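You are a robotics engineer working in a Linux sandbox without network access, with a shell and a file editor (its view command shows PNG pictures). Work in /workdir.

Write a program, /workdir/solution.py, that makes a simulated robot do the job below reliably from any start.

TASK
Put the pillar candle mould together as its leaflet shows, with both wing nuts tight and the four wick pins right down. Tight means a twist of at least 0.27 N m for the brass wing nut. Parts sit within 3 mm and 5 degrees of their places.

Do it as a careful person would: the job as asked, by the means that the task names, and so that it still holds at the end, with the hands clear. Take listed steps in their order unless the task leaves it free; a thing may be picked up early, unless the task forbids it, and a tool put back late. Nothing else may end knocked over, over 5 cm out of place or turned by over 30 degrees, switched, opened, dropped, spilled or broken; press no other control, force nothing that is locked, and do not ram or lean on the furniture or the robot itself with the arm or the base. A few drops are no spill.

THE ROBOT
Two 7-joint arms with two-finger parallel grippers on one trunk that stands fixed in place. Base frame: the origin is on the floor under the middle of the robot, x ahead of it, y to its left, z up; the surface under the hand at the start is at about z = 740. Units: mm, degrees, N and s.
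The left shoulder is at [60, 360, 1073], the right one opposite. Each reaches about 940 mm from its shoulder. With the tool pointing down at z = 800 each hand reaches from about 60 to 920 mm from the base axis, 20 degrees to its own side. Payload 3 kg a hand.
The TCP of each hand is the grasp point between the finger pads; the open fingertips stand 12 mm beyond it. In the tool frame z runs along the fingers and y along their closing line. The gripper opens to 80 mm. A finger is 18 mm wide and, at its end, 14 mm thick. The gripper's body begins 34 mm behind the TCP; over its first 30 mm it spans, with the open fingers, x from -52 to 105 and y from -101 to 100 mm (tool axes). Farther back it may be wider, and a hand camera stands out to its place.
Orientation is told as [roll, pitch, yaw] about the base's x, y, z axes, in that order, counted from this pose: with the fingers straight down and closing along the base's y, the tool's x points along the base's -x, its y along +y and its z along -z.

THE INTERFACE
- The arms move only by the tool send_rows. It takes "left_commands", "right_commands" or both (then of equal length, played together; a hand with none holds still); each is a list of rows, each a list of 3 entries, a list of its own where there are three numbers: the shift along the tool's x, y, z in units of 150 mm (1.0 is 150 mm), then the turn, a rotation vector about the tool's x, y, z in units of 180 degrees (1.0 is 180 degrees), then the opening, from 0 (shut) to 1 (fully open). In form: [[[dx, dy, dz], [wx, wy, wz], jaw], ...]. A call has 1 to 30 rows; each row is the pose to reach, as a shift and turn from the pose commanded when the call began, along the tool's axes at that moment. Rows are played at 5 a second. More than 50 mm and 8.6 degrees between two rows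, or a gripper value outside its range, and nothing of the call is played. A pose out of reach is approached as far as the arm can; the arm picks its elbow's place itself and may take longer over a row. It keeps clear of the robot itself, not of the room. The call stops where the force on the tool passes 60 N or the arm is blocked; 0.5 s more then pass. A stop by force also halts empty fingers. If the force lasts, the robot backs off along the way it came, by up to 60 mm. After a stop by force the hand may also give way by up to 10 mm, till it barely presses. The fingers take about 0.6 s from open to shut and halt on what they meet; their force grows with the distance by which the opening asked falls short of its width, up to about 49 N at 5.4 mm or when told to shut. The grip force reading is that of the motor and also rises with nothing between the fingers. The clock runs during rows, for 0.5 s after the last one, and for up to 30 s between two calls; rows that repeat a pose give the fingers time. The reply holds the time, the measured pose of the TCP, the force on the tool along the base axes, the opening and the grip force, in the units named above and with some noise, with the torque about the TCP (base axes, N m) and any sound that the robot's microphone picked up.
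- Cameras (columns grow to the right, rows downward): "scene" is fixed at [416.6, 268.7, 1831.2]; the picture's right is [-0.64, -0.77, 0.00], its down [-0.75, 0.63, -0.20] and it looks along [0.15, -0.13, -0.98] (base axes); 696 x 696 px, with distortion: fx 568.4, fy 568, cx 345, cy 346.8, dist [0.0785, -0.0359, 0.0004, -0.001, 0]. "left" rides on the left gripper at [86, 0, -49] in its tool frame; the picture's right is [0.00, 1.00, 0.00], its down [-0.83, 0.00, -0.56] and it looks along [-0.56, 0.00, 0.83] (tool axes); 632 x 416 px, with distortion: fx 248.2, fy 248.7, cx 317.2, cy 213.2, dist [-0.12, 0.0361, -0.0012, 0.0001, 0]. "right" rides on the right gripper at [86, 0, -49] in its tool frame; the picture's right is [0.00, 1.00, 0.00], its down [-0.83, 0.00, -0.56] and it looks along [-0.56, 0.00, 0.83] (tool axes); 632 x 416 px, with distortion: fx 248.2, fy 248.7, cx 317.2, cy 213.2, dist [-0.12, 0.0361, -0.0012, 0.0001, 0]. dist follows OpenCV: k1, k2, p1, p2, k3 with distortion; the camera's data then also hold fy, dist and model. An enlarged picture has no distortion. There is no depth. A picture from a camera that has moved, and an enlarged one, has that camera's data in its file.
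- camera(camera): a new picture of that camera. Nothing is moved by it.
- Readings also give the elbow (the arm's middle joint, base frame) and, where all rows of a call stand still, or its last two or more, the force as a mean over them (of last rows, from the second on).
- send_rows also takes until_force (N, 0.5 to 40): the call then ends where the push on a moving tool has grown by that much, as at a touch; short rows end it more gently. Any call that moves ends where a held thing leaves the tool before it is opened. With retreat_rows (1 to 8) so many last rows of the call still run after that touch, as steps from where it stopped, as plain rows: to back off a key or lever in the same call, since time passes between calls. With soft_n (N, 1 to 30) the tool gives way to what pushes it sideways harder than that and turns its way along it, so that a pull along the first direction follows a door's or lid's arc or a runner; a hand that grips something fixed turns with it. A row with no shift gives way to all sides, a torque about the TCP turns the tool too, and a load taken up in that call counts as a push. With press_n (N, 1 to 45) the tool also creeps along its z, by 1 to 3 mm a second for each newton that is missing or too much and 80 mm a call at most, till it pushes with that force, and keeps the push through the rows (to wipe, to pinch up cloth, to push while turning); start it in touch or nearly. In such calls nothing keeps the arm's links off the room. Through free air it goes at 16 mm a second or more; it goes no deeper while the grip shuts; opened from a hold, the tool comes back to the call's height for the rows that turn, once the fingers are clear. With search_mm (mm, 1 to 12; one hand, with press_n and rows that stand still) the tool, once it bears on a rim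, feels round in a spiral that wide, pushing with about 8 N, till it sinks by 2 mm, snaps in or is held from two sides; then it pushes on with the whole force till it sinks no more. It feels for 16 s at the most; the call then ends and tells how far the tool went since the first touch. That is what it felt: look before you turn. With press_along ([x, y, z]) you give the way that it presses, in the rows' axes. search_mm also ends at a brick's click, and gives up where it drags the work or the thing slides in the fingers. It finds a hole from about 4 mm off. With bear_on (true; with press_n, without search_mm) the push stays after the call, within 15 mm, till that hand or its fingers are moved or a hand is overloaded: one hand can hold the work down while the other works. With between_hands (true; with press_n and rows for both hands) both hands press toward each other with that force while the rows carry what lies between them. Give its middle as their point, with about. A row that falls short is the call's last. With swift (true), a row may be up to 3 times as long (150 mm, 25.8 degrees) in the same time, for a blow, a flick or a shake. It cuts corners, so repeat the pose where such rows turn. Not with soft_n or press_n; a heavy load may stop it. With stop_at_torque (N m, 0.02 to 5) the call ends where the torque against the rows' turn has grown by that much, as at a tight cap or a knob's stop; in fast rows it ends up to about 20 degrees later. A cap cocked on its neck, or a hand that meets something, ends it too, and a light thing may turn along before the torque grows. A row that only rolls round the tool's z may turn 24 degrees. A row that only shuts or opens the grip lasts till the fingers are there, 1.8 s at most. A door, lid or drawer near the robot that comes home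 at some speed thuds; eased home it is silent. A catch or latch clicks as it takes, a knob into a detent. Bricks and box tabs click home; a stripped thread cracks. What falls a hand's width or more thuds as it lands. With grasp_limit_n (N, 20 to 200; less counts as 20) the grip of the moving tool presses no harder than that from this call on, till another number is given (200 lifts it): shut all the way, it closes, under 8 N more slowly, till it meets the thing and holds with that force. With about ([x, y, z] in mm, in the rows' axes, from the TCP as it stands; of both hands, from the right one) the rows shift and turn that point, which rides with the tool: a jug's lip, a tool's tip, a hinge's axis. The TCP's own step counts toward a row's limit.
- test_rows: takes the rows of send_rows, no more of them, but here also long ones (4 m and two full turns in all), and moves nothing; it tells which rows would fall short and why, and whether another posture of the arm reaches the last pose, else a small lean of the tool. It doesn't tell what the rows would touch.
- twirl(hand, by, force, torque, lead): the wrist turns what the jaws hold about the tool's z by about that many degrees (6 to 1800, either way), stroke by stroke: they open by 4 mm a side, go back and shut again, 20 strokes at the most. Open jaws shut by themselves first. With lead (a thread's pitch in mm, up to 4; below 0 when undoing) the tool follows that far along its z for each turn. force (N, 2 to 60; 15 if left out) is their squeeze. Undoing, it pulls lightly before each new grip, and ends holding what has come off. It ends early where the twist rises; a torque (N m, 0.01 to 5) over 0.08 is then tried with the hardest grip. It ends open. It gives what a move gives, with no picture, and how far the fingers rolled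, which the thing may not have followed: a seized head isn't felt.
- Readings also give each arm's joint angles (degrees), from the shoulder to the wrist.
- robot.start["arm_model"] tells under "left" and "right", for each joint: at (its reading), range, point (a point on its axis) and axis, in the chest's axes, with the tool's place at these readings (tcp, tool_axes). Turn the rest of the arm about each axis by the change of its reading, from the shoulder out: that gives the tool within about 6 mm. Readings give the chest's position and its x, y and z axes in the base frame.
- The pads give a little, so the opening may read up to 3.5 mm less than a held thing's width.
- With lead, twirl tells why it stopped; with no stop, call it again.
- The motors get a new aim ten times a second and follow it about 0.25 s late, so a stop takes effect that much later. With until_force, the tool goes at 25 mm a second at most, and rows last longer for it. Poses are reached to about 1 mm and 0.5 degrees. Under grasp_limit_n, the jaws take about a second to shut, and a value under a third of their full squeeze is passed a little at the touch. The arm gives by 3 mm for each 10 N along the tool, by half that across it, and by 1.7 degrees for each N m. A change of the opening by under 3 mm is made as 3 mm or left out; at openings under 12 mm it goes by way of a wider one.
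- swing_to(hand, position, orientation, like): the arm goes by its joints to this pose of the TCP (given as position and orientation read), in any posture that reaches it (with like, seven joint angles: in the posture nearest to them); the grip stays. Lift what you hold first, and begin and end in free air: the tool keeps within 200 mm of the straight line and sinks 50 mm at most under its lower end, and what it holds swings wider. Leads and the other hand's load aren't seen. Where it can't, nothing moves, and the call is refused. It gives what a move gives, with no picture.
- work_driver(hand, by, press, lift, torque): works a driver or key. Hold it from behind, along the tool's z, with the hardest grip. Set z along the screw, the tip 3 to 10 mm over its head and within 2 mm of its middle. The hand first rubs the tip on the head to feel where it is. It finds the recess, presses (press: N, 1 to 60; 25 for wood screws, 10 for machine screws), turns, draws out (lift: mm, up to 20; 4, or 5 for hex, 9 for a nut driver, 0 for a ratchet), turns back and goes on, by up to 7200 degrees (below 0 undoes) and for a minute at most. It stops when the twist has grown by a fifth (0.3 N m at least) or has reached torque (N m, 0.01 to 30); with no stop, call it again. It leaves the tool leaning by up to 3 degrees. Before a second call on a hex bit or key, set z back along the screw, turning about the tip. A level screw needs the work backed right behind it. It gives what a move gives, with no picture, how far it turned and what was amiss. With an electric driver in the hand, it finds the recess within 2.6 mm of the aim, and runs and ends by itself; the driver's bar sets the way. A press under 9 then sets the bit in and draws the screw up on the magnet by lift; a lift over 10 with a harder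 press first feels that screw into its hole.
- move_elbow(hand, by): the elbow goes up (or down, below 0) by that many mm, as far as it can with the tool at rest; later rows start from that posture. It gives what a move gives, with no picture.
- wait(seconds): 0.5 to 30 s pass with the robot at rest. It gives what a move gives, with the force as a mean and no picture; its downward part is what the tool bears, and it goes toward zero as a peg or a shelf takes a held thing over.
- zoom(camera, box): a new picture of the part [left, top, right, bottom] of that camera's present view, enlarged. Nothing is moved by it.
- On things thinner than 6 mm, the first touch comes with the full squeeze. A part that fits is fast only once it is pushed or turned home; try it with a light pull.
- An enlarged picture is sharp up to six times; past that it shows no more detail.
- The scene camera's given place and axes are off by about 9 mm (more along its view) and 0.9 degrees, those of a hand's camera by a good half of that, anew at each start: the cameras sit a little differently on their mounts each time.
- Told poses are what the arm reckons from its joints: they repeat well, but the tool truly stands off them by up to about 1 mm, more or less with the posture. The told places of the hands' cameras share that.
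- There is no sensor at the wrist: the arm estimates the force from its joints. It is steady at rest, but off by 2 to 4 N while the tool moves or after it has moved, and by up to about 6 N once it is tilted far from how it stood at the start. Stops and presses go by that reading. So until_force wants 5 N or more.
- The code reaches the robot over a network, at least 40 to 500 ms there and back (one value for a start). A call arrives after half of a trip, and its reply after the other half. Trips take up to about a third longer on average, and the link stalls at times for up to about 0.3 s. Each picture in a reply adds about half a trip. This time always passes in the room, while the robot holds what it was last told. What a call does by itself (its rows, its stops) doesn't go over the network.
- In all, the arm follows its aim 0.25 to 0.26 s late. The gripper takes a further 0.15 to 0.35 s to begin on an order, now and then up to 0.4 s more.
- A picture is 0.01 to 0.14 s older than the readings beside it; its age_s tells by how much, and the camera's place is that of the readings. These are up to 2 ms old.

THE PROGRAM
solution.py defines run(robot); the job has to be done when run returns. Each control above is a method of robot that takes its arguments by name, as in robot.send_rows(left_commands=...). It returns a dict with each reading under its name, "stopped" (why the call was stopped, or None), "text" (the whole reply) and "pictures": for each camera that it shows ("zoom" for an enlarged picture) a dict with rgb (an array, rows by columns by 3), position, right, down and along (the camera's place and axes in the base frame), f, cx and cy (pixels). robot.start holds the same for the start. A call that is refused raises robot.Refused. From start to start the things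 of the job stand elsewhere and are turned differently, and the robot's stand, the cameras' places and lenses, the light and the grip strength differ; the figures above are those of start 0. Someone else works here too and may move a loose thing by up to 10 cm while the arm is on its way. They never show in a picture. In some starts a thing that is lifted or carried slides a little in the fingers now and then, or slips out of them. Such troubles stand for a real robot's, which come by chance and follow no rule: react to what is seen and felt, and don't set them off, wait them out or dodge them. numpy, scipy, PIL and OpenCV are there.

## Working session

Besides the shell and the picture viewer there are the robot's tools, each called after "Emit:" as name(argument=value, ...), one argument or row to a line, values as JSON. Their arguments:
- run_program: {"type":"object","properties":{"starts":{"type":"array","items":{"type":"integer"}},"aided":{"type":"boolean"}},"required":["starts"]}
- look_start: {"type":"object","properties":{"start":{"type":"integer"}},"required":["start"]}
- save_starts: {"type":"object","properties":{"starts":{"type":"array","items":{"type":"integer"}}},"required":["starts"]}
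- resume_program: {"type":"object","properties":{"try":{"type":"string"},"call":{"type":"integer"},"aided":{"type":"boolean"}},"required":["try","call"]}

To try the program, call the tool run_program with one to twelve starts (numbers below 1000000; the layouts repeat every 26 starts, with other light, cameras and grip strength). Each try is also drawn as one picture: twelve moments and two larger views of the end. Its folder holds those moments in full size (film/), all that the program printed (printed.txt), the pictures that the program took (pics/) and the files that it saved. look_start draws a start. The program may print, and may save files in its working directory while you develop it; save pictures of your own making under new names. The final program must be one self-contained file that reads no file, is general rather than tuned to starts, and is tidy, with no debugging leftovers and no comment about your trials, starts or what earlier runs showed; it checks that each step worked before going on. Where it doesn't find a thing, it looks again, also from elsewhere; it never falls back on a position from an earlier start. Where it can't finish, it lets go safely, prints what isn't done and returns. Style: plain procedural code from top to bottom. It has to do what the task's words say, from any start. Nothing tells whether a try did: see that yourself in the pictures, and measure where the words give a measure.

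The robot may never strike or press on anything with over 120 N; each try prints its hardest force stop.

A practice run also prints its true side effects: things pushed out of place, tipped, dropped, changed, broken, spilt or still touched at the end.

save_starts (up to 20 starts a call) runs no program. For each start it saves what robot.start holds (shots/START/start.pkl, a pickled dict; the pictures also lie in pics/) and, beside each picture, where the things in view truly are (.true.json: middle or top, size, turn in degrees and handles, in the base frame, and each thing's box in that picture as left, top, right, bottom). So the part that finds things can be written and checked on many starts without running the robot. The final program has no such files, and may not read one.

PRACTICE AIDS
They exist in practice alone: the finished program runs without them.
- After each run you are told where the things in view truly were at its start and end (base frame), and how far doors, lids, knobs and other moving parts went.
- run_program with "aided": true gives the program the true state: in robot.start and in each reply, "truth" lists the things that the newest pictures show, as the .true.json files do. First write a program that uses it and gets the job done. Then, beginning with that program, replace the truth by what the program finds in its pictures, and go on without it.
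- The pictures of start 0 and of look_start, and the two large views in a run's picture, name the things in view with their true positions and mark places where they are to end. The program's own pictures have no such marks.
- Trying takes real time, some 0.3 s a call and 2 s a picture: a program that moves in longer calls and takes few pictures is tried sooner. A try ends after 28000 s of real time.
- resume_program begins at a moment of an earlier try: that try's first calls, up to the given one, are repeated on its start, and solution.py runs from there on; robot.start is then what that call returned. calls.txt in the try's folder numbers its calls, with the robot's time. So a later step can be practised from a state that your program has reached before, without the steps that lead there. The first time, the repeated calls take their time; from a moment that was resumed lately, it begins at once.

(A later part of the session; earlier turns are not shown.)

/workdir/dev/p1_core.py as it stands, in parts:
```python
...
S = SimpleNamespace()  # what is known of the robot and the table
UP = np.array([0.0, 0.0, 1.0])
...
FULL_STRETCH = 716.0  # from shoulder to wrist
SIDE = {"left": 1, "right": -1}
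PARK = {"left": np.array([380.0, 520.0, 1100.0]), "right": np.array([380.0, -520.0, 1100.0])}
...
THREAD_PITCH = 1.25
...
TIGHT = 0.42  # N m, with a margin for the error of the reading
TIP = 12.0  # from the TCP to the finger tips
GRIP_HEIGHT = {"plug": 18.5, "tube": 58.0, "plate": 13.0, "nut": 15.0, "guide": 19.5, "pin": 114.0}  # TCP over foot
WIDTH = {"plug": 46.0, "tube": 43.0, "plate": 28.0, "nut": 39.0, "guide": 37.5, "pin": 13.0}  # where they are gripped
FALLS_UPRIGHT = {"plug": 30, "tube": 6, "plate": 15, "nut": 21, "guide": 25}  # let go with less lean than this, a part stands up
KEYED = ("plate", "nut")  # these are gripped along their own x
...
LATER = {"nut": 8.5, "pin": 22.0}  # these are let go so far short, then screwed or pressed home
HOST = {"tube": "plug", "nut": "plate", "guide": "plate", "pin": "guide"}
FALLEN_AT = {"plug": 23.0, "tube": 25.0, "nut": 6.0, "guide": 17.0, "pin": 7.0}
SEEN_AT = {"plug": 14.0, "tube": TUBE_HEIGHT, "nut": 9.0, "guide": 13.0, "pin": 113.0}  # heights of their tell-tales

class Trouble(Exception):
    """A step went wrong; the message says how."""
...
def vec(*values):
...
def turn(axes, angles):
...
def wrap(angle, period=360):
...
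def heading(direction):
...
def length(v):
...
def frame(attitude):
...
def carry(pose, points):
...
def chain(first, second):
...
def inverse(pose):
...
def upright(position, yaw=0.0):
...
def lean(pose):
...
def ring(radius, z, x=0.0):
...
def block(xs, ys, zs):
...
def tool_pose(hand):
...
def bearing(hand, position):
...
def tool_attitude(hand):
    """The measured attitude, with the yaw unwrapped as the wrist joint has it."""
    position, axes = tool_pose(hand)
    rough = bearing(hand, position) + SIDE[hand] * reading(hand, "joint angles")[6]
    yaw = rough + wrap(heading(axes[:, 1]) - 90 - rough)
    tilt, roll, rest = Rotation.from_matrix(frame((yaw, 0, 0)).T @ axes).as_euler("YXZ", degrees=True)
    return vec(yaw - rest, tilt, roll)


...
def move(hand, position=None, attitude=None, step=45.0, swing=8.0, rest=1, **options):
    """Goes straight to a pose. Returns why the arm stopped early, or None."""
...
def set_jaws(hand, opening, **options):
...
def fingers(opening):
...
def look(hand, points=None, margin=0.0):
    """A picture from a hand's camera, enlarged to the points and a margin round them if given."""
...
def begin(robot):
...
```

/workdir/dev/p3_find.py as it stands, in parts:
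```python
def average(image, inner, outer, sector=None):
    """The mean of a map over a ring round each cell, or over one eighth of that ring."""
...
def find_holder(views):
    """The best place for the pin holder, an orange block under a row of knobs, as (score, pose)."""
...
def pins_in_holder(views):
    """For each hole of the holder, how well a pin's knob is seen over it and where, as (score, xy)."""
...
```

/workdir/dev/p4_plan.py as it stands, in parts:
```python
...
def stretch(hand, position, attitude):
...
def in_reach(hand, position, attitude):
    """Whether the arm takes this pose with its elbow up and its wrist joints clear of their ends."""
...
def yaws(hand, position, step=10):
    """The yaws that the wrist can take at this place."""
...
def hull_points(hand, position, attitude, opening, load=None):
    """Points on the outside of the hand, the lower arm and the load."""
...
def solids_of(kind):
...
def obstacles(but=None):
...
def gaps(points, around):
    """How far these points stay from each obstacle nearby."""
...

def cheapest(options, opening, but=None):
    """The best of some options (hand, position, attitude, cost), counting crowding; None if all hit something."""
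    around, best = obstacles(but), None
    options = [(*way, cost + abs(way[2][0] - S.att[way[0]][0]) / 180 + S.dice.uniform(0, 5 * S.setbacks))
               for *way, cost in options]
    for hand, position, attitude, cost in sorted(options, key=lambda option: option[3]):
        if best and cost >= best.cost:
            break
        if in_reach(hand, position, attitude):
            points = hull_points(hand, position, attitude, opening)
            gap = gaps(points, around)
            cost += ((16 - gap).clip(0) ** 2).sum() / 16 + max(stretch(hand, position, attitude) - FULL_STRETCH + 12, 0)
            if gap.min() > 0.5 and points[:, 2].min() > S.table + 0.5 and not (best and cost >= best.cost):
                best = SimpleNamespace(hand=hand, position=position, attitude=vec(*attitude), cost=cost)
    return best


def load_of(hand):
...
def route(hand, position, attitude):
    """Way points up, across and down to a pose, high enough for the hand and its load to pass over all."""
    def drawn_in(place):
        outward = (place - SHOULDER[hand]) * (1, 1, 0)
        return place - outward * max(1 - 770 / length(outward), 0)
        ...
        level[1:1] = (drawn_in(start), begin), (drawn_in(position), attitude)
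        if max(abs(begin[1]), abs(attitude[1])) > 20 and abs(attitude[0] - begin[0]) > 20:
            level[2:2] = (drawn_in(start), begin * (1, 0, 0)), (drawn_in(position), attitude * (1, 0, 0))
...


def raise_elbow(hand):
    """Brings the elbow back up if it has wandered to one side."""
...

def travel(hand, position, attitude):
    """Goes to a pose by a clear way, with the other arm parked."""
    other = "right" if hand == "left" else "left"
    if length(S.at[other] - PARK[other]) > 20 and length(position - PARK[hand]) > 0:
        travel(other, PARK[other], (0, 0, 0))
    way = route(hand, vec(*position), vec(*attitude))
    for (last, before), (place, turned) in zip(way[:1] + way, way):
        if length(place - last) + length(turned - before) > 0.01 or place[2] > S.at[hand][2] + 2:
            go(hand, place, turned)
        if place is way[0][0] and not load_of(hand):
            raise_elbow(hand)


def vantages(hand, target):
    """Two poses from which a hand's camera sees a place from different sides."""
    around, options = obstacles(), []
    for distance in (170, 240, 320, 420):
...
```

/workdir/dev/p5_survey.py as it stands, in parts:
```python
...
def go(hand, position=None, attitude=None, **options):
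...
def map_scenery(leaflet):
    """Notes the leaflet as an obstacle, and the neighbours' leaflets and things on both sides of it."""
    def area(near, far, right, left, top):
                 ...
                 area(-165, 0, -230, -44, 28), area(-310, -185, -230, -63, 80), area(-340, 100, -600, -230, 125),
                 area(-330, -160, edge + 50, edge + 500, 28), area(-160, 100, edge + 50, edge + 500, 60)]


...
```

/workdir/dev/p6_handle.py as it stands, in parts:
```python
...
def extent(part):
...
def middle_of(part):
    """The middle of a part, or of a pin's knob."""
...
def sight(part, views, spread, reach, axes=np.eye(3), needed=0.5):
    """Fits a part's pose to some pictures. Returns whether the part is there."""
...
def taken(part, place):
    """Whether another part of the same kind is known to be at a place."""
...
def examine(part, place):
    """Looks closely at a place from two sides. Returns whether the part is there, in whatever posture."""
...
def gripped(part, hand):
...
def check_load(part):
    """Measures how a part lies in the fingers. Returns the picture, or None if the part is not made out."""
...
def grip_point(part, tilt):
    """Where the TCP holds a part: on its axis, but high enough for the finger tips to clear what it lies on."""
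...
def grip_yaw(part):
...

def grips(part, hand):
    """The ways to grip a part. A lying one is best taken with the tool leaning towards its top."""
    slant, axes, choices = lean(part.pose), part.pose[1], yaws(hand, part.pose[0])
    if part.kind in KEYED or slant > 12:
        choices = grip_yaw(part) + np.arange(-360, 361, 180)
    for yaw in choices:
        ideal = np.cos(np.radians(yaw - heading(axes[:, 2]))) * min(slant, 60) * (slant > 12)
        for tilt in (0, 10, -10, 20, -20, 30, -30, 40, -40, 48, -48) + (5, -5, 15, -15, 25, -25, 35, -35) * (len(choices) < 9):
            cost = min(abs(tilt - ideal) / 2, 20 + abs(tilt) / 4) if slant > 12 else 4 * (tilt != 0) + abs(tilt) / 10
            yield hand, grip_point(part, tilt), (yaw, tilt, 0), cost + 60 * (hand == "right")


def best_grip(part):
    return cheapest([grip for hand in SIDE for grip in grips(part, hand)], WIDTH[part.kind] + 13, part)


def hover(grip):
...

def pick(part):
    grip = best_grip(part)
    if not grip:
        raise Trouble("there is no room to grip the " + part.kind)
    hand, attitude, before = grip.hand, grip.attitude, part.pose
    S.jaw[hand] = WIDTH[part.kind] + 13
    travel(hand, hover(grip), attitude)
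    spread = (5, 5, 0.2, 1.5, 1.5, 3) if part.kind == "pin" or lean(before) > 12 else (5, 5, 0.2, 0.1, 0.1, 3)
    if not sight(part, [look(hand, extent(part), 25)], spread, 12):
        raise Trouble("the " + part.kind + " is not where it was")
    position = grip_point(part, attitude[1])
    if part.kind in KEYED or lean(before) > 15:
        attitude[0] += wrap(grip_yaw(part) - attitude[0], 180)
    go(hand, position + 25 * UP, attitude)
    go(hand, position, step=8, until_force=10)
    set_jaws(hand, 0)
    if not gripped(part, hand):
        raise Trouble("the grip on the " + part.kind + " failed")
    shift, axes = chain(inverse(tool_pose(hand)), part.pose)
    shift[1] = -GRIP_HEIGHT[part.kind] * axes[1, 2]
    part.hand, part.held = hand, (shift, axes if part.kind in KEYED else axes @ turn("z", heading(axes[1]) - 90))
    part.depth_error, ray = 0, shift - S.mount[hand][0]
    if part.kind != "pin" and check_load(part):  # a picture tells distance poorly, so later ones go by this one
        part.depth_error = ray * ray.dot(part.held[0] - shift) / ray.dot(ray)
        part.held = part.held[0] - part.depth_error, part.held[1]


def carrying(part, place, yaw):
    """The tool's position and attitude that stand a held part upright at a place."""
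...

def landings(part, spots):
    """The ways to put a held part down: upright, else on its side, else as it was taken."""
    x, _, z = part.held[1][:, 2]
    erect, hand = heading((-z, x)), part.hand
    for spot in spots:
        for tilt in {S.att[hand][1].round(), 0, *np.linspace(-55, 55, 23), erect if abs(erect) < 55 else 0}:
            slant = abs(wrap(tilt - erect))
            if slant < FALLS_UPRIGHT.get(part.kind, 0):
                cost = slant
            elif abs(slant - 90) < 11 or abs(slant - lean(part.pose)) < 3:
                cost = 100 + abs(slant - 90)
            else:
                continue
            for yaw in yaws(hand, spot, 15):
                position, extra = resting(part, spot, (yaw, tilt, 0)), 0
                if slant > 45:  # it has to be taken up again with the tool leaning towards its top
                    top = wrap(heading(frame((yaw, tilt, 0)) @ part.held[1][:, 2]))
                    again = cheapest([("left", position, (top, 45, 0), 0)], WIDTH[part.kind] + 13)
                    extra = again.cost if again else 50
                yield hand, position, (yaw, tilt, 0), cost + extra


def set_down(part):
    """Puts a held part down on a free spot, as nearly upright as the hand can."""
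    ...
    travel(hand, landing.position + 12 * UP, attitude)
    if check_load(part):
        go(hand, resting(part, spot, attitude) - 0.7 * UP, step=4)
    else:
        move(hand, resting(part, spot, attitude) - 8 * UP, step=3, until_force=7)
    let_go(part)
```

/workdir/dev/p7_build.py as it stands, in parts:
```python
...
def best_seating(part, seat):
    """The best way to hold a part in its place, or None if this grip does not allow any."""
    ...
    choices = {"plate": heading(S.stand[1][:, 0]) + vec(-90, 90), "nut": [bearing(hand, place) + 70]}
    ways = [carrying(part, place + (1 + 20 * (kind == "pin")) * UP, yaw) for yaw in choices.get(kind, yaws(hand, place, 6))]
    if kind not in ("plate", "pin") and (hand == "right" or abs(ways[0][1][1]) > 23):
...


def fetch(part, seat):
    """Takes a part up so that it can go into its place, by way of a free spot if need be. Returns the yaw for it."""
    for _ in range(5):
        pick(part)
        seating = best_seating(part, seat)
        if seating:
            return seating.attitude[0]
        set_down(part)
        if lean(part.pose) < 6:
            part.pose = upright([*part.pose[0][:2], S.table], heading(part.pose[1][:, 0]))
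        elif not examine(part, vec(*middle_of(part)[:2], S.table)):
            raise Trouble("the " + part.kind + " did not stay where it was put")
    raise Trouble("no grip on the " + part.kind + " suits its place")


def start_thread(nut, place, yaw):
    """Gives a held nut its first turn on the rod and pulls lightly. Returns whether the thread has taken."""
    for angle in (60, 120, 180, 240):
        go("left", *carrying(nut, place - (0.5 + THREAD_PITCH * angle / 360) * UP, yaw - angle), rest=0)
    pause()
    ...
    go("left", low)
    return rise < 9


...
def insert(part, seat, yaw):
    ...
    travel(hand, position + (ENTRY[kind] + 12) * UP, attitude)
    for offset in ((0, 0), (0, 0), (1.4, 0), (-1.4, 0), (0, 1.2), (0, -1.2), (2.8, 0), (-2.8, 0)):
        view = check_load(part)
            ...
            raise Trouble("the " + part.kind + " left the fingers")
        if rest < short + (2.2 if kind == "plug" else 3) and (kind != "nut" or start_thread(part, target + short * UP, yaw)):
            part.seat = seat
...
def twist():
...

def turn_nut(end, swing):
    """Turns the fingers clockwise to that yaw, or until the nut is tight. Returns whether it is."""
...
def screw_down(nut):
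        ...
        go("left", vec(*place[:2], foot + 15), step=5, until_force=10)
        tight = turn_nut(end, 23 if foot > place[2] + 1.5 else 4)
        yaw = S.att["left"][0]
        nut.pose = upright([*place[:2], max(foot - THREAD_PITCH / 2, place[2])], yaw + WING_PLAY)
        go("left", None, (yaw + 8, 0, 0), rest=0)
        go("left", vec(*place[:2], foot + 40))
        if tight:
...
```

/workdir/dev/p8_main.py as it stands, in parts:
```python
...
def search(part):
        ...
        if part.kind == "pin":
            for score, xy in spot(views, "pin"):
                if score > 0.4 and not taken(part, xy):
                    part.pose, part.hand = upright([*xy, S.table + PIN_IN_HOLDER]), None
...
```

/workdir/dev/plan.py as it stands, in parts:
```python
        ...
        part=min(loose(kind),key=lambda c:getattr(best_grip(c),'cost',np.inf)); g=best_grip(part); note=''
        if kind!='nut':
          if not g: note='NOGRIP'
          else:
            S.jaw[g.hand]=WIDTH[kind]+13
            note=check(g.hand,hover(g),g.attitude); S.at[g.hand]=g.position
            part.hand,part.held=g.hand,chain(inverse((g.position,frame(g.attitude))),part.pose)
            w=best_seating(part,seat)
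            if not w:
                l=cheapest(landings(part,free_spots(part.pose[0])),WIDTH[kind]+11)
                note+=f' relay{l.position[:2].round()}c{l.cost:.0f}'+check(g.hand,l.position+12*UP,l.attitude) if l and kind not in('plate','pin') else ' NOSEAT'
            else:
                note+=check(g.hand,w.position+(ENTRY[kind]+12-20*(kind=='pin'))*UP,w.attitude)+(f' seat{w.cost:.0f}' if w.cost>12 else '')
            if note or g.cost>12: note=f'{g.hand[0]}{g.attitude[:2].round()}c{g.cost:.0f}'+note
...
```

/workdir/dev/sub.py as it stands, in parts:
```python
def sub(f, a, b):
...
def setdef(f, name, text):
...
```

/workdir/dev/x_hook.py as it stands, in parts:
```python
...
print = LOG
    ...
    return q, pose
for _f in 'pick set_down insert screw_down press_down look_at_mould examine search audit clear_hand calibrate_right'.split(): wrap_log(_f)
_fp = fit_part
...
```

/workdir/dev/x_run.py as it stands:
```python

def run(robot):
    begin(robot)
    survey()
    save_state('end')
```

View /workdir/shots/15/pics/000_scene.png

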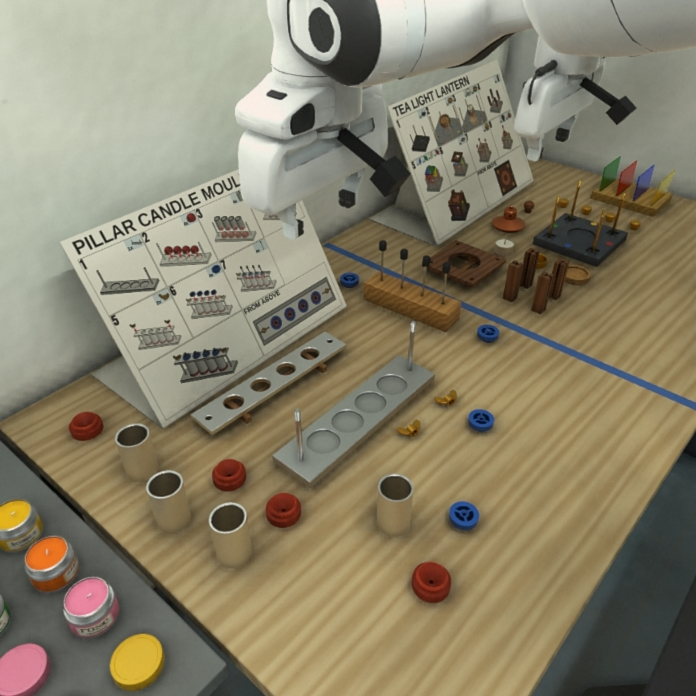

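```bash
cd /workdir/dev && python3 - <<'E'
from sub import *
sub('p1_core.py','''    yaw = rough + wrap(heading(axes[:, 1]) - 90 - rough)
    tilt, roll, rest = Rotation.from_matrix(frame((yaw, 0, 0)).T @ axes).as_euler("YXZ", degrees=True)
    return vec(yaw - rest, tilt, roll)''','''    yaw = rough + wrap(heading(-axes[:, 0]) - rough)
    tilt, roll, _ = Rotation.from_matrix(frame((yaw, 0, 0)).T @ axes).as_euler("YXZ", degrees=True)
    return vec(yaw, tilt, roll)''')
sub('p1_core.py','''HOST = {''','''HIGHEST = {"plug": 1.0, "tube": 5.0}  # a part that stops higher over its place, or else 3 mm, stands on a rim
HOST = {''')
sub('p5_survey.py','''area(-160, 100, edge + 50, edge + 500, 60)]''','''area(-160, 100, edge + 50, edge + 500, 60),
                 area(195, 300, -600, edge + 500, 150)]''')
sub('p5_survey.py','''"""Notes the leaflet as an obstacle, and the neighbours' leaflets and things on both sides of it."""''','''"""Notes as obstacles the leaflet, the neighbours' leaflets and things on both sides of it, and the wall."""''')
setdef('p4_plan.py','cheapest','''
def cheapest(options, opening, but=None, sweep=None):
    """The best of some options (hand, position, attitude, cost), counting crowding; None if all hit something."""
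    around, best = obstacles(but), None
    options = [(*way, cost + abs(way[2][0] - S.att[way[0]][0]) / 180 + S.dice.uniform(0, 5 * S.setbacks))
               for *way, cost in options]
    for hand, position, attitude, cost in sorted(options, key=lambda option: option[3]):
        if best and cost >= best.cost:
            break
        if in_reach(hand, position, attitude):
            points = hull_points(hand, position, attitude, opening)
            gap = gaps(points if sweep is None else swept(points, sweep), around)
            cost += ((16 - gap).clip(0) ** 2).sum() / 16 + max(stretch(hand, position, attitude) - FULL_STRETCH + 12, 0)
            if gap.min() > 0.5 and points[:, 2].min() > S.table + 0.5 and not (best and cost >= best.cost):
                best = SimpleNamespace(hand=hand, position=position, attitude=vec(*attitude), cost=cost, gap=gap.min())
    return best
''')
sub('p4_plan.py','''def cheapest(''','''def swept(points, shift):
    return np.vstack([points + share * shift for share in np.linspace(0, 1, 4)])


def cheapest(''')
sub('p4_plan.py','if max(abs(begin[1]), abs(attitude[1])) > 20 and','if max(length(begin[1:]), length(attitude[1:])) > 20 and')
setdef('p4_plan.py','travel','''
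def travel(hand, position, attitude):
    """Goes to a pose by a clear way, with the other arm parked. It feels its way down into a narrow place."""
    other = "right" if hand == "left" else "left"
    if length(S.at[other] - PARK[other]) > 20 and length(position - PARK[hand]) > 0:
        travel(other, PARK[other], (0, 0, 0))
    way = route(hand, vec(*position), vec(*attitude))
    if way[0][0][2] > S.at[hand][2] + 1:
        go(hand, *way[0], step=25)
    if not load_of(hand):
        raise_elbow(hand)
    narrow = gaps(hull_points(hand, *way[-1], S.jaw[hand], load_of(hand)), obstacles()).min() < 8
    for (last, before), (place, turned) in zip(way, way[1:]):
        if length(place - last) + length(turned - before) > 0.01:
            go(hand, place, turned, **({"until_force": 15} if narrow and place is way[-1][0] else {}))
''')
setdef('p6_handle.py','grips','''
def grips(part, hand):
    """The ways to grip a part. A lying one is best taken with the tool leaning well towards its top."""
    slant, axes, choices = lean(part.pose), part.pose[1], yaws(hand, part.pose[0])
    if part.kind in KEYED or 12 < slant < 168:
        choices = grip_yaw(part) + np.arange(-360, 361, 180)
    for yaw in choices:
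        towards = 1 if slant > 168 else np.cos(np.radians(yaw - heading(axes[:, 2])))
        for tilt in (0, 10, -10, 20, -20, 30, -30, 40, -40, 50, -50) + (5, -5, 15, -15, 25, -25, 47) * (len(choices) < 9):
            cost = 4 * (tilt != 0) + abs(tilt) / 10 + 60 * (hand == "right")
            if slant > 12:
                cost += abs(towards * tilt - min(slant, 50)) / 4 if towards * tilt > min(slant - 30, 46) else 25
            yield hand, grip_point(part, tilt), (yaw, tilt, 0), cost
            if slant <= 12 and abs(tilt) >= 20 and part.kind in ("plug", "tube", "guide"):  # the very tips reach farther
                yield hand, grip_point(part, tilt) + 7 * np.sign(tilt) * turn("z", yaw)[:, 0], (yaw, tilt, 0), cost + 15
''')
setdef('p6_handle.py','hover','''
def hover(way):
    """The place above a pose from where a part is looked at, as high as the arm reaches."""
    heights = [height for height in (70, 55, 40) if stretch(way.hand, way.position + height * UP, way.attitude) < FULL_STRETCH]
    return way.position + max(heights, default=30) * UP


def approach(part, way):
    """Goes above a pose at a part and looks where exactly the part is."""
    travel(way.hand, hover(way), way.attitude)
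    spread = (5, 5, 0.2, 1.5, 1.5, 3) if part.kind == "pin" or lean(part.pose) > 12 else (5, 5, 0.2, 0.1, 0.1, 3)
    if not sight(part, [look(way.hand, extent(part), 25)], spread, 12):
        raise Trouble("the " + part.kind + " is not where it was")


def touches(part):
    """The ways to set the tips of the shut fingers on the top of a part."""
    top = vec(*middle_of(part)[:2], min(extent(part)[:, 2].max(), S.table + (17 if part.kind == "plug" else 99)))
    tips = block((-9, 9), (-14, 14), (TIP,))
    for hand in SIDE:
        outward = turn("z", bearing(hand, top))[:, 0]
        for attitude in block(yaws(hand, top, 8), (0, 15, -15, 30, -30), (0, 20, -20, 30, -30, 36, -36)):
            corners = tips @ frame(attitude).T
            lowest = np.average(corners, 0, np.exp(-corners[:, 2] / 2))
            for short in (0, 8):
                yield hand, top - lowest - short * outward, attitude, length(attitude[1:]) / 10 + short


def draw_in(part):
    """Slides a part that cannot be gripped where it lies to a place where it can."""
    pose, around, shifts = part.pose, obstacles(part), []
    for shift in np.vstack([ring(distance, 0)[::3] for distance in (40, 80)]):
        part.pose = pose[0] + shift, pose[1]
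        on_table = carry(inverse(S.bench), part.pose[0])[1] < S.bench_width - 30
        grip = on_table and gaps(swept(extent(part), -0.8 * shift), around).min() > 4 and best_grip(part)
        shifts += [(grip.cost, shift)] if grip else []
    part.pose = pose
    for _, shift in sorted(shifts, key=lambda entry: entry[0])[:6]:
        way = cheapest(touches(part), 0, part, shift)
        if way:
            break
    else:
        raise Trouble("there is no room to grip the " + part.kind)
    S.jaw[way.hand] = 60
    approach(part, way)
    position = way.position + part.pose[0] - pose[0]
    set_jaws(way.hand, 0)
    go(way.hand, vec(*position[:2], S.at[way.hand][2]))
    move(way.hand, position - 9 * UP, step=4, until_force=7)
    if S.at[way.hand][2] > position[2] + 4:
        raise Trouble("the fingers do not get down to the " + part.kind)
    part.pose = part.pose[0] + shift, part.pose[1]
    go(way.hand, vec(*position[:2], S.at[way.hand][2] - 0.7) + shift, step=5, until_force=25)
    go(way.hand, S.at[way.hand] + 50 * UP)
''')
setdef('p6_handle.py','pick','''
def pick(part):
    grip = best_grip(part)
    if not grip:
        draw_in(part)
        grip = best_grip(part)
    if not grip:
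        raise Trouble("there is no room to grip the " + part.kind)
    hand, attitude = grip.hand, grip.attitude
    offset = grip.position - grip_point(part, attitude[1])
    S.jaw[hand] = WIDTH[part.kind] + 13
    approach(part, grip)
    position = grip_point(part, attitude[1]) + offset
    if part.kind in KEYED or 15 < lean(part.pose) < 165:
        attitude[0] += wrap(grip_yaw(part) - attitude[0], 180)
    go(hand, vec(*position[:2], position[2] + 25 if grip.gap > 8 else S.at[hand][2]), attitude)
    go(hand, position, step=8, until_force=10)
    set_jaws(hand, 0)
    if not gripped(part, hand):
        raise Trouble("the grip on the " + part.kind + " failed")
    shift, axes = chain(inverse(tool_pose(hand)), part.pose)
    shift[1] = -GRIP_HEIGHT[part.kind] * axes[1, 2]
    part.hand, part.held = hand, (shift, axes if part.kind in KEYED else axes @ turn("z", heading(axes[1]) - 90))
    part.depth_error, ray = 0, shift - S.mount[hand][0]
    if part.kind != "pin" and check_load(part):  # a picture tells distance poorly, so later ones go by this one
        part.depth_error = ray * ray.dot(part.held[0] - shift) / ray.dot(ray)
        part.held = part.held[0] - part.depth_error, part.held[1]
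''')
setdef('p6_handle.py','resting','''
def load_points(part, position, attitude):
    return carry(chain((position, frame(attitude)), part.held), np.vstack(solids_of(part.kind)))


def resting(part, spot, attitude):
    """Where the tool has to be for its load to touch the table at a spot."""
    points = load_points(part, np.zeros(3), attitude)
    return spot - (*points[:, :2].mean(0), points[:, 2].min())
''')
setdef('p6_handle.py','landings','''
def landings(part, spots):
    """The ways to put a held part down: upright, else on its side, else as it was taken."""
    x, _, z = part.held[1][:, 2]
    erect, hand, around = heading((-z, x)), part.hand, obstacles()
    for spot in spots:
        for tilt in {S.att[hand][1].round(), 0, *np.linspace(-55, 55, 23), erect if abs(erect) < 55 else 0}:
            slant = abs(wrap(tilt - erect))
            if slant < FALLS_UPRIGHT.get(part.kind, 0):
                cost = slant
            elif abs(slant - 90) < 11 or abs(slant - lean(part.pose)) < 3:
                cost = 100 + abs(slant - 90)
            else:
                continue
            for yaw in yaws(hand, spot, 15):
                position, extra = resting(part, spot, (yaw, tilt, 0)), 0
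                if slant > 45:  # it has to be taken up again with the tool leaning towards its top
                    top = wrap(heading(frame((yaw, tilt, 0)) @ part.held[1][:, 2]))
                    again = [cheapest([("left", spot + 17 * UP, (top + off, 50, 0), 0)], WIDTH[part.kind] + 13) for off in (-15, 15)]
                    extra = sum(grip.cost if grip else 50 for grip in again)
                if gaps(load_points(part, position, (yaw, tilt, 0)), around).min() > 10:
                    yield hand, position, (yaw, tilt, 0), cost + extra
''')
sub('p6_handle.py','''    if check_load(part):
        go(hand, resting(part, spot, attitude) - 0.7 * UP, step=4)
    else:
        move(hand, resting(part, spot, attitude) - 8 * UP, step=3, until_force=7)
''','''    beyond = 0.7 if check_load(part) else 8
    move(hand, resting(part, spot, attitude) - beyond * UP, step=3, until_force=8)
''')
sub('p7_build.py','''place + (1 + 20 * (kind == "pin")) * UP, yaw)''','''place + {"plate": 5, "pin": 21}.get(kind, 1) * UP, yaw)''')
sub('p7_build.py','''    return rise < 9''','''    return rise < 1.3''')
sub('p7_build.py','''((0, 0), (0, 0), (1.4, 0), (-1.4, 0), (0, 1.2), (0, -1.2), (2.8, 0), (-2.8, 0))''','''((0, 0), (0, 0), (1, 0), (-1, 0), (0, 1), (0, -1), (2.4, 0), (-2.4, 0), (0, 2), (0, -2))''')
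sub('p7_build.py','''(2.2 if kind == "plug" else 3)''','''HIGHEST.get(kind, 3)''')
setdef('p7_build.py','turn_nut','''
def slacken(yaw):
    """Turns the fingers back off the wings. The arm may take that for losing a load, and stop once."""
    if move("left", None, (yaw, 0, 0), rest=0):
        go("left", None, (yaw, 0, 0), rest=0)


def felt_twist():
    """Turns on by small steps from slack fingers. Returns the greatest twist that the nut bears."""
    yaw = S.att["left"][0]
    slacken(yaw + 3)
    idle, held = twist(), []
    for angle in (0.7, 1.5, 2.5, 4, 5.5):
        move("left", None, (yaw - angle, 0, 0))
        held.append(twist() - idle)
        if held[-1] > TIGHT or angle > 2 and max(held) < 0.12:
            break
    print("TWIST", np.round(held, 2), yaw, S.reply.get("sound"))
    return max(held)


def turn_nut(end, height):
    """Turns the fingers clockwise to that yaw, slowly where the nut may meet the plate. Returns whether it is tight."""
    slow_from = S.att["left"][0] - (height - 1.15) / THREAD_PITCH * 360
    if slow_from < S.att["left"][0] - 20:
        move("left", None, (max(end, slow_from), 0, 0), swing=23, stop_at_torque=0.45)
    while S.att["left"][0] > end + 2:
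        before = twist()
        stopped = move("left", None, (max(end, S.att["left"][0] - 40), 0, 0), swing=2.5, stop_at_torque=0.3)
        held = felt_twist() if stopped or twist() - before > 0.17 else 0
        if held > TIGHT - 0.1:
            return True
        if held > 0.17:
            raise Trouble("the stand turns with the nut")
    return False
''')
sub('p7_build.py','''tight = turn_nut(end, 23 if foot > place[2] + 1.5 else 4)''','''tight = turn_nut(end, foot - place[2])''')
sub('p7_build.py','''        go("left", None, (yaw + 8, 0, 0), rest=0)
''','''        slacken(yaw + 8)
''')
sub('p8_main.py','''            for score, xy in spot(views, "pin"):
''','''            S.holder = find_holder(views)[1]
            for score, xy in pins_in_holder(views):
''')
sub('x_hook.py',"'pick set_down","'pick draw_in set_down")
sub('plan.py',"""        if kind!='nut':
""","""        if not g:
            class X(Exception): pass
            def approach(part,way): raise X(way)
            try: draw_in(part)
            except X as e:
                way=e.args[0]; tb=e.__traceback__.tb_next.tb_frame.f_locals; part.pose=(part.pose[0]+tb['shift'],part.pose[1]); g=best_grip(part)
                out.append(f"DRAW {way.hand[0]}{way.attitude.round()} gap{way.gap:.0f} st{stretch(way.hand,way.position,way.attitude):.0f} by{tb['shift'][:2].round()} {time.time()-t:.0f}s")
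            except Trouble: pass
        if kind!='nut':
""")
sub('plan.py',"if w.cost>12 else","if w.cost>{'plate':40,'guide':20}.get(kind,15) else")
E
python3 t15.py | grep -v 'True.*\[\]'; time python3 plan.py
```

```text
1 plug[911 385]l[-33 -30]c19 relay[460 480]c0; DRAW r[-4 0 0] gap32 st650 by[-32 -24] 3s; guide[760 -241]r[85 0]c60 relay[480 -20]c0; guide[855 -198]r[27 -10]c65 relay[480 20]c0
2 plate[749 189]l[-178  10]c13; pin[861 -97]r[3 -20]c66
3 tube[923 385]l[-3 -30]c7 relay[640 440]c0; DRAW l[-29  0  0] gap22 st465 by[-47 65] 3s
4 plug[844 271]l[-72 -20]c20 seat21; DRAW r[-1 0 0] gap27 st656 by[-38 12] 2s; DRAW l[-67  0 -36] gap11 st651 by[-80  0] 7s; guide[774 -168]r[30 0]c60 relay[500 -100]c0; guide[846 -195]r[7 -10]c65 relay[500 -20]c0; pin[736 -267]r[3 0]c60
5 plug[722 507]l[-142  30]c21 relay[460 40]c0; plate[709 325]l[-180  10]c12; guide[827  5]l[-160  40]c18 relay[460 160]c0; guide[601 64]l[-64 10]c19
6 plug[871 440]l[-119  20]c8 seat17; DRAW l[-1 0 0] gap36 st380 by[-32 24] 2s; guide[897 -221]r[164 30]c83 relay[460 40]c0; pin[767 -218]l[-214  50]c21
7 tube[915 371]l[-44 -40]c13 relay[720 400]c0; DRAW r[3 0 0] gap22 st547 by[-47 65] 4s; pin[665 -154]l[-65  0]c2 !719; pin[763 -226]l[-45 -50]c19
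8 tube[907 448]l[-9 -30]c7 relay[720 440]c0; plate[829 149]l[-178  15]c13; DRAW r[-1 0 0] gap14 st683 by[-47 65] 4s; guide[808 -46]l[-63 -30]c43 relay[540 20]c0; guide[892 -174]r[8 -20]c101 relay[540  0]c0; pin[819 -142]l[-28 -50]c16
9 plate[777 61]l[-174  15]c13; DRAW r[-7 0 0] gap14 st651 by[-47 65] 2s; guide[783 -256]r[63 0]c60 relay[500 140]c0; pin[829 -149]r[0 -10]c65
10 plug[929 413]l[-21 -30]c43 relay[455 445]c0; guide[807 -82]l[-186  30]c52 relay[520  0]c0; guide[852 -180]r[8 -10]c65 relay[520  0]c0; guide[605 -244]r[97 20]c69 relay[520  0]c0
11 plug[830 410]l[-131  10]c18; guide[746  9]l[-92  0]c12; guide[836 -134]r[1 -10]c65 relay[480 80]c0; guide[864 -31]r[207 30]c105 relay[540 40]c0
12 DRAW l[-105  15 -20] gap2 st711 by[0 40] 7s; plug[878 672]l[-154  40]c64 relay[454 -103]c0; plate[765 309]l[-180  15]c12; DRAW l[-20  0  0] gap16 st384 by[-38 12] 11s; DRAW r[36 0 0] gap12 st678 by[-76 25] 12s
13 guide[807 -175]r[-11  0]c60 relay[480 -100]c0; pin[706 -102]l[-31  0]c2 !718
14 tube[952 447]l[-19 -50]c36 relay[636 465]c0; DRAW r[0 -15  0] gap20 st632 by[-65 47] 5s
15 DRAW l[65 0 36] gap3 st713 by[-38 12] 5s; plug[900 431]l[-30 -20]c29 seat21; DRAW r[1 -15  0] gap12 st514 by[-65 -47] 7s; DRAW r[-1 -30  0] gap25 st557 by[-76 25] 9s; DRAW r[178 30 30] gap2 st692 by[-0 -80] 15s; guide[888 -219]r[-5 -20]c66 relay[480 260]c0
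26 tube[908 489]l[4 -30]c7 relay[720 400]c0; plate[801 85]l[-184  15]c13; guide[834 -112]r[3 -10]c65 relay[500 100]c0
real	1m46.675s
user	1m44.967s
sys	0m1.860s
```

```bash
cd /workdir/dev && python3 - <<'E'
from sub import *
sub('p1_core.py','SEEN_AT = {"plug": 14.0,','SEEN_AT = {"plug": 10.0,')
sub('p6_handle.py','length(attitude[1:]) / 10 + short\n','length(attitude[1:]) / 10 + short + 10 * (hand == "right")\n')
sub('p6_handle.py','''    set_jaws(way.hand, 0)
    go(way.hand, vec(*position[:2], S.at[way.hand][2]))
    move(way.hand, position - 9 * UP, step=4, until_force=7)
''','''    if not cheapest([(way.hand, position, way.attitude, 0)], 0, part):
        return
    set_jaws(way.hand, 0)
    go(way.hand, vec(*position[:2], S.at[way.hand][2]))
    move(way.hand, position - 15 * UP, step=3, until_force=7)
''')
setdef('p6_handle.py','pick','''
def pick(part, grip):
    """Grips a part. Returns False if the grip does not suit the part as it is seen from close by."""
    hand, attitude = grip.hand, grip.attitude
    offset = grip.position - grip_point(part, attitude[1])
    S.jaw[hand] = WIDTH[part.kind] + 13
    approach(part, grip)
    position = grip_point(part, attitude[1]) + offset
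    if part.kind in KEYED or 15 < lean(part.pose) < 165:
        attitude[0] += wrap(grip_yaw(part) - attitude[0], 180)
    if not cheapest([(hand, position, attitude, 0)], S.jaw[hand], part):
        return False
    go(hand, vec(*position[:2], position[2] + 25 if grip.gap > 8 else S.at[hand][2]), attitude)
    go(hand, position, step=8, until_force=10)
    set_jaws(hand, 0)
    if not gripped(part, hand):
        raise Trouble("the grip on the " + part.kind + " failed")
    shift, axes = chain(inverse(tool_pose(hand)), part.pose)
    shift[1] = -GRIP_HEIGHT[part.kind] * axes[1, 2]
    part.hand, part.held = hand, (shift, axes if part.kind in KEYED else axes @ turn("z", heading(axes[1]) - 90))
    part.depth_error, ray = 0, shift - S.mount[hand][0]
    if part.kind != "pin" and check_load(part):  # a picture tells distance poorly, so later ones go by this one
        part.depth_error = ray * ray.dot(part.held[0] - shift) / ray.dot(ray)
        part.held = part.held[0] - part.depth_error, part.held[1]
    return True
''')
setdef('p7_build.py','fetch','''
def fetch(part, seat):
    """Takes a part up so that it can go into its place, by way of a better spot if need be. Returns the yaw for it."""
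    for _ in range(8):
        grip = best_grip(part)
        if not grip:
            draw_in(part)
        elif not pick(part, grip):
            continue
        elif seating := best_seating(part, seat):
            return seating.attitude[0]
        else:
            set_down(part)
        if lean(part.pose) < 6 and (grip or part.kind not in KEYED):
            part.pose = upright([*part.pose[0][:2], S.table], heading(part.pose[1][:, 0]))
        elif not examine(part, vec(*middle_of(part)[:2], S.table)):
            raise Trouble("the " + part.kind + " did not stay where it was put")
    raise Trouble("no grip on the " + part.kind + " suits its place")
''')
open('x_run.py','w').write('''
_sd = screw_down
_once = []
def screw_down(nut):
    _sd(nut)
    if _once: return
    _once.append(1)
    y, p = S.att["left"][0] - 8, S.at["left"].copy()
    go("left", None, (y + 55, 0, 0)); go("left", p - 25 * UP, step=5); go("left", None, (y + 68, 0, 0))
    idle, held = twist(), []
    for a in np.arange(70, 95, 1.0):
        move("left", None, (y + a, 0, 0)); held.append(twist() - idle)
        if min(held) < -0.2 and max(held[-2:]) > -0.1 or sum(h < -0.2 for h in held) > 7: break
    print("UNDO", np.round(held, 2))
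    slacken(S.att["left"][0] - 10); go("left", p)
    _sd(nut)
''')
E
./mk.sh x_hook.py x_run.py
```

```text
(no output)
```

Emit:
run_program(
  starts=[12,15,14,8],
)

```text
start 12: the program ran to its end; ended at 563 s after 296 calls; force stops 0; side effects: none; picture: runs/038_start12/film.png
truly, at the start (base frame, mm): mould stand middle [644.0, 312.0, 801.0], turned -79.0 degrees; red tip plug middle [639.0, 528.0, 756.0], turned -21.0 degrees; mould tube middle [580.0, 603.0, 780.0], turned -174.0 degrees; blue pin guide middle [511.0, 286.0, 752.0], turned -76.0 degrees; wick pin middle [566.0, -34.0, 809.0], turned -89.0 degrees; red tip plug middle [451.0, 551.0, 756.0], turned -95.0 degrees; mould tube middle [444.0, 406.0, 780.0], turned -123.0 degrees; blue pin guide middle [576.0, 104.0, 752.0], turned -125.0 degrees; wick pin middle [608.0, -33.0, 809.0], turned -89.0 degrees; red tip plug middle [880.0, 636.0, 756.0], turned -85.0 degrees; mould tube middle [738.0, 591.0, 780.0], turned 76.0 degrees; blue pin guide middle [487.0, 191.0, 752.0], turned -92.0 degrees; wick pin middle [652.0, -31.0, 809.0], turned -89.0 degrees; red tip plug middle [544.0, 509.0, 756.0], turned 159.0 degrees; mould tube middle [805.0, 591.0, 780.0], turned -81.0 degrees; blue pin guide middle [757.0, 96.0, 752.0], turned 37.0 degrees
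truly, at the end (base frame, mm): mould stand middle [644.0, 312.0, 801.0], turned -79.0 degrees; red tip plug middle [649.0, 285.0, 768.0], turned -24.0 degrees; mould tube middle [580.0, 603.0, 780.0], turned -174.0 degrees; blue pin guide middle [511.0, 286.0, 752.0], turned -76.0 degrees; wick pin middle [566.0, -34.0, 809.0], turned -89.0 degrees; red tip plug middle [640.0, 339.0, 768.0], turned -92.0 degrees; mould tube middle [444.0, 406.0, 780.0], turned -123.0 degrees; blue pin guide middle [576.0, 104.0, 752.0], turned -125.0 degrees; wick pin middle [608.0, -33.0, 809.0], turned -89.0 degrees; red tip plug middle [880.0, 636.0, 756.0], turned -83.0 degrees; mould tube middle [738.0, 591.0, 780.0], turned 76.0 degrees; blue pin guide middle [487.0, 191.0, 752.0], turned -92.0 degrees; wick pin middle [652.0, -31.0, 809.0], turned -89.0 degrees; red tip plug middle [629.0, 392.0, 768.0], turned -158.0 degrees; mould tube middle [805.0, 591.0, 780.0], turned -81.0 degrees; blue pin guide middle [757.0, 96.0, 752.0], turned 37.0 degrees

start 15: the program ran to its end; ended at 1726 s after 1045 calls; force stops 0; side effects: none; picture: runs/038_start15/film.png
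truly, at the start (base frame, mm): mould stand middle [640.0, 146.0, 806.0], turned -92.0 degrees; red tip plug middle [401.0, 309.0, 760.0], turned 0.0 degrees; mould tube middle [487.0, 266.0, 784.0], turned 120.0 degrees; blue pin guide middle [889.0, -137.0, 756.0], turned -84.0 degrees; wick pin middle [681.0, -147.0, 813.0], turned -86.0 degrees; red tip plug middle [608.0, 347.0, 760.0], turned 141.0 degrees; mould tube middle [615.0, 428.0, 784.0], turned -35.0 degrees; blue pin guide middle [419.0, 206.0, 756.0], turned -77.0 degrees; wick pin middle [723.0, -145.0, 813.0], turned -86.0 degrees; red tip plug middle [941.0, 421.0, 760.0], turned -152.0 degrees; mould tube middle [714.0, 443.0, 784.0], turned -99.0 degrees; blue pin guide middle [489.0, 40.0, 756.0], turned -152.0 degrees; wick pin middle [767.0, -140.0, 813.0], turned -86.0 degrees; red tip plug middle [706.0, 352.0, 760.0], turned 45.0 degrees; mould tube middle [814.0, 417.0, 784.0], turned -87.0 degrees; blue pin guide middle [590.0, -157.0, 756.0], turned -10.0 degrees
truly, at the end (base frame, mm): mould stand middle [637.0, 151.0, 806.0], turned -93.0 degrees; red tip plug middle [641.0, 231.0, 772.0], turned 33.0 degrees; mould tube middle [635.0, 124.0, 809.0], turned 121.0 degrees; blue pin guide middle [889.0, -137.0, 756.0], turned -84.0 degrees; wick pin middle [681.0, -147.0, 813.0], turned -86.0 degrees; red tip plug middle [638.0, 179.0, 772.0], turned 126.0 degrees; mould tube middle [641.0, 230.0, 809.0], turned -36.0 degrees; blue pin guide middle [419.0, 206.0, 756.0], turned -77.0 degrees; wick pin middle [723.0, -145.0, 813.0], turned -86.0 degrees; red tip plug middle [632.0, 69.0, 772.0], turned -110.0 degrees; mould tube middle [638.0, 179.0, 809.0], turned -99.0 degrees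; blue pin guide middle [489.0, 40.0, 756.0], turned -152.0 degrees; wick pin middle [767.0, -140.0, 813.0], turned -86.0 degrees; red tip plug middle [635.0, 124.0, 772.0], turned 24.0 degrees; mould tube middle [632.0, 70.0, 809.0], turned -96.0 degrees; blue pin guide middle [590.0, -157.0, 756.0], turned -10.0 degrees

start 14: the program ran to its end; ended at 1493 s after 930 calls; force stops 0; side effects: none; picture: runs/038_start14/film.png
truly, at the start (base frame, mm): mould stand middle [672.0, 190.0, 788.0], turned -94.0 degrees; red tip plug middle [497.0, 286.0, 742.0], turned 43.0 degrees; mould tube middle [628.0, 424.0, 766.0], turned 104.0 degrees; blue pin guide middle [563.0, 93.0, 739.0], turned 162.0 degrees; wick pin middle [682.0, -93.0, 795.0], turned -105.0 degrees; red tip plug middle [507.0, 391.0, 742.0], turned -120.0 degrees; mould tube middle [793.0, 380.0, 766.0], turned -137.0 degrees; blue pin guide middle [479.0, 127.0, 739.0], turned 19.0 degrees; wick pin middle [722.0, -104.0, 795.0], turned -105.0 degrees; red tip plug middle [750.0, 478.0, 742.0], turned -14.0 degrees; mould tube middle [951.0, 448.0, 766.0], turned -178.0 degrees; blue pin guide middle [669.0, -21.0, 739.0], turned -135.0 degrees; wick pin middle [765.0, -114.0, 795.0], turned -105.0 degrees; red tip plug middle [828.0, 458.0, 742.0], turned 112.0 degrees; mould tube middle [436.0, 382.0, 766.0], turned 92.0 degrees; blue pin guide middle [564.0, -145.0, 739.0], turned 122.0 degrees
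truly, at the end (base frame, mm): mould stand middle [575.0, 242.0, 788.0], turned -145.0 degrees; red tip plug middle [641.0, 288.0, 754.0], turned -125.0 degrees; mould tube middle [640.0, 288.0, 791.0], turned 38.0 degrees; blue pin guide middle [425.0, 214.0, 739.0], turned 137.0 degrees; wick pin middle [682.0, -93.0, 795.0], turned -105.0 degrees; red tip plug middle [553.0, 226.0, 754.0], turned 151.0 degrees; mould tube middle [597.0, 258.0, 791.0], turned 164.0 degrees; blue pin guide middle [427.0, 150.0, 739.0], turned 86.0 degrees; wick pin middle [722.0, -104.0, 795.0], turned -105.0 degrees; red tip plug middle [597.0, 258.0, 754.0], turned 37.0 degrees; mould tube middle [508.0, 196.0, 791.0], turned 78.0 degrees; blue pin guide middle [669.0, -21.0, 739.0], turned -135.0 degrees; wick pin middle [765.0, -114.0, 795.0], turned -105.0 degrees; red tip plug middle [508.0, 196.0, 754.0], turned 24.0 degrees; mould tube middle [552.0, 227.0, 791.0], turned 43.0 degrees; blue pin guide middle [564.0, -145.0, 739.0], turned 122.0 degrees

start 8: the program ran to its end; ended at 1352 s after 856 calls; force stops 0; side effects: none; picture: runs/038_start8/film.png
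truly, at the start (base frame, mm): mould stand middle [699.0, 133.0, 797.0], turned -95.0 degrees; red tip plug middle [602.0, 457.0, 751.0], turned 21.0 degrees; mould tube middle [545.0, 243.0, 775.0], turned -12.0 degrees; blue pin guide middle [525.0, 0.0, 748.0], turned 39.0 degrees; wick pin middle [694.0, -121.0, 804.0], turned -101.0 degrees; red tip plug middle [813.0, 479.0, 751.0], turned 4.0 degrees; mould tube middle [563.0, 382.0, 775.0], turned -179.0 degrees; blue pin guide middle [809.0, -44.0, 748.0], turned -62.0 degrees; wick pin middle [735.0, -129.0, 804.0], turned -101.0 degrees; red tip plug middle [755.0, 345.0, 751.0], turned 102.0 degrees; mould tube middle [688.0, 451.0, 775.0], turned -3.0 degrees; blue pin guide middle [595.0, -33.0, 748.0], turned -104.0 degrees; wick pin middle [778.0, -136.0, 804.0], turned -101.0 degrees; red tip plug middle [834.0, 349.0, 751.0], turned -93.0 degrees; mould tube middle [907.0, 450.0, 775.0], turned 54.0 degrees; blue pin guide middle [893.0, -173.0, 748.0], turned -58.0 degrees
truly, at the end (base frame, mm): mould stand middle [677.0, 136.0, 797.0], turned -105.0 degrees; red tip plug middle [685.0, 162.0, 764.0], turned 48.0 degrees; mould tube middle [698.0, 213.0, 801.0], turned -21.0 degrees; blue pin guide middle [525.0, 0.0, 748.0], turned 39.0 degrees; wick pin middle [694.0, -121.0, 804.0], turned -101.0 degrees; red tip plug middle [656.0, 58.0, 763.0], turned 100.0 degrees; mould tube middle [670.0, 108.0, 803.0], turned 168.0 degrees; blue pin guide middle [809.0, -44.0, 748.0], turned -62.0 degrees; wick pin middle [735.0, -129.0, 804.0], turned -101.0 degrees; red tip plug middle [698.0, 213.0, 763.0], turned 30.0 degrees; mould tube middle [685.0, 161.0, 801.0], turned -14.0 degrees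; blue pin guide middle [595.0, -33.0, 748.0], turned -104.0 degrees; wick pin middle [778.0, -136.0, 804.0], turned -101.0 degrees; red tip plug middle [671.0, 109.0, 763.0], turned 180.0 degrees; mould tube middle [657.0, 58.0, 800.0], turned -18.0 degrees; blue pin guide middle [893.0, -173.0, 748.0], turned -58.0 degrees
```

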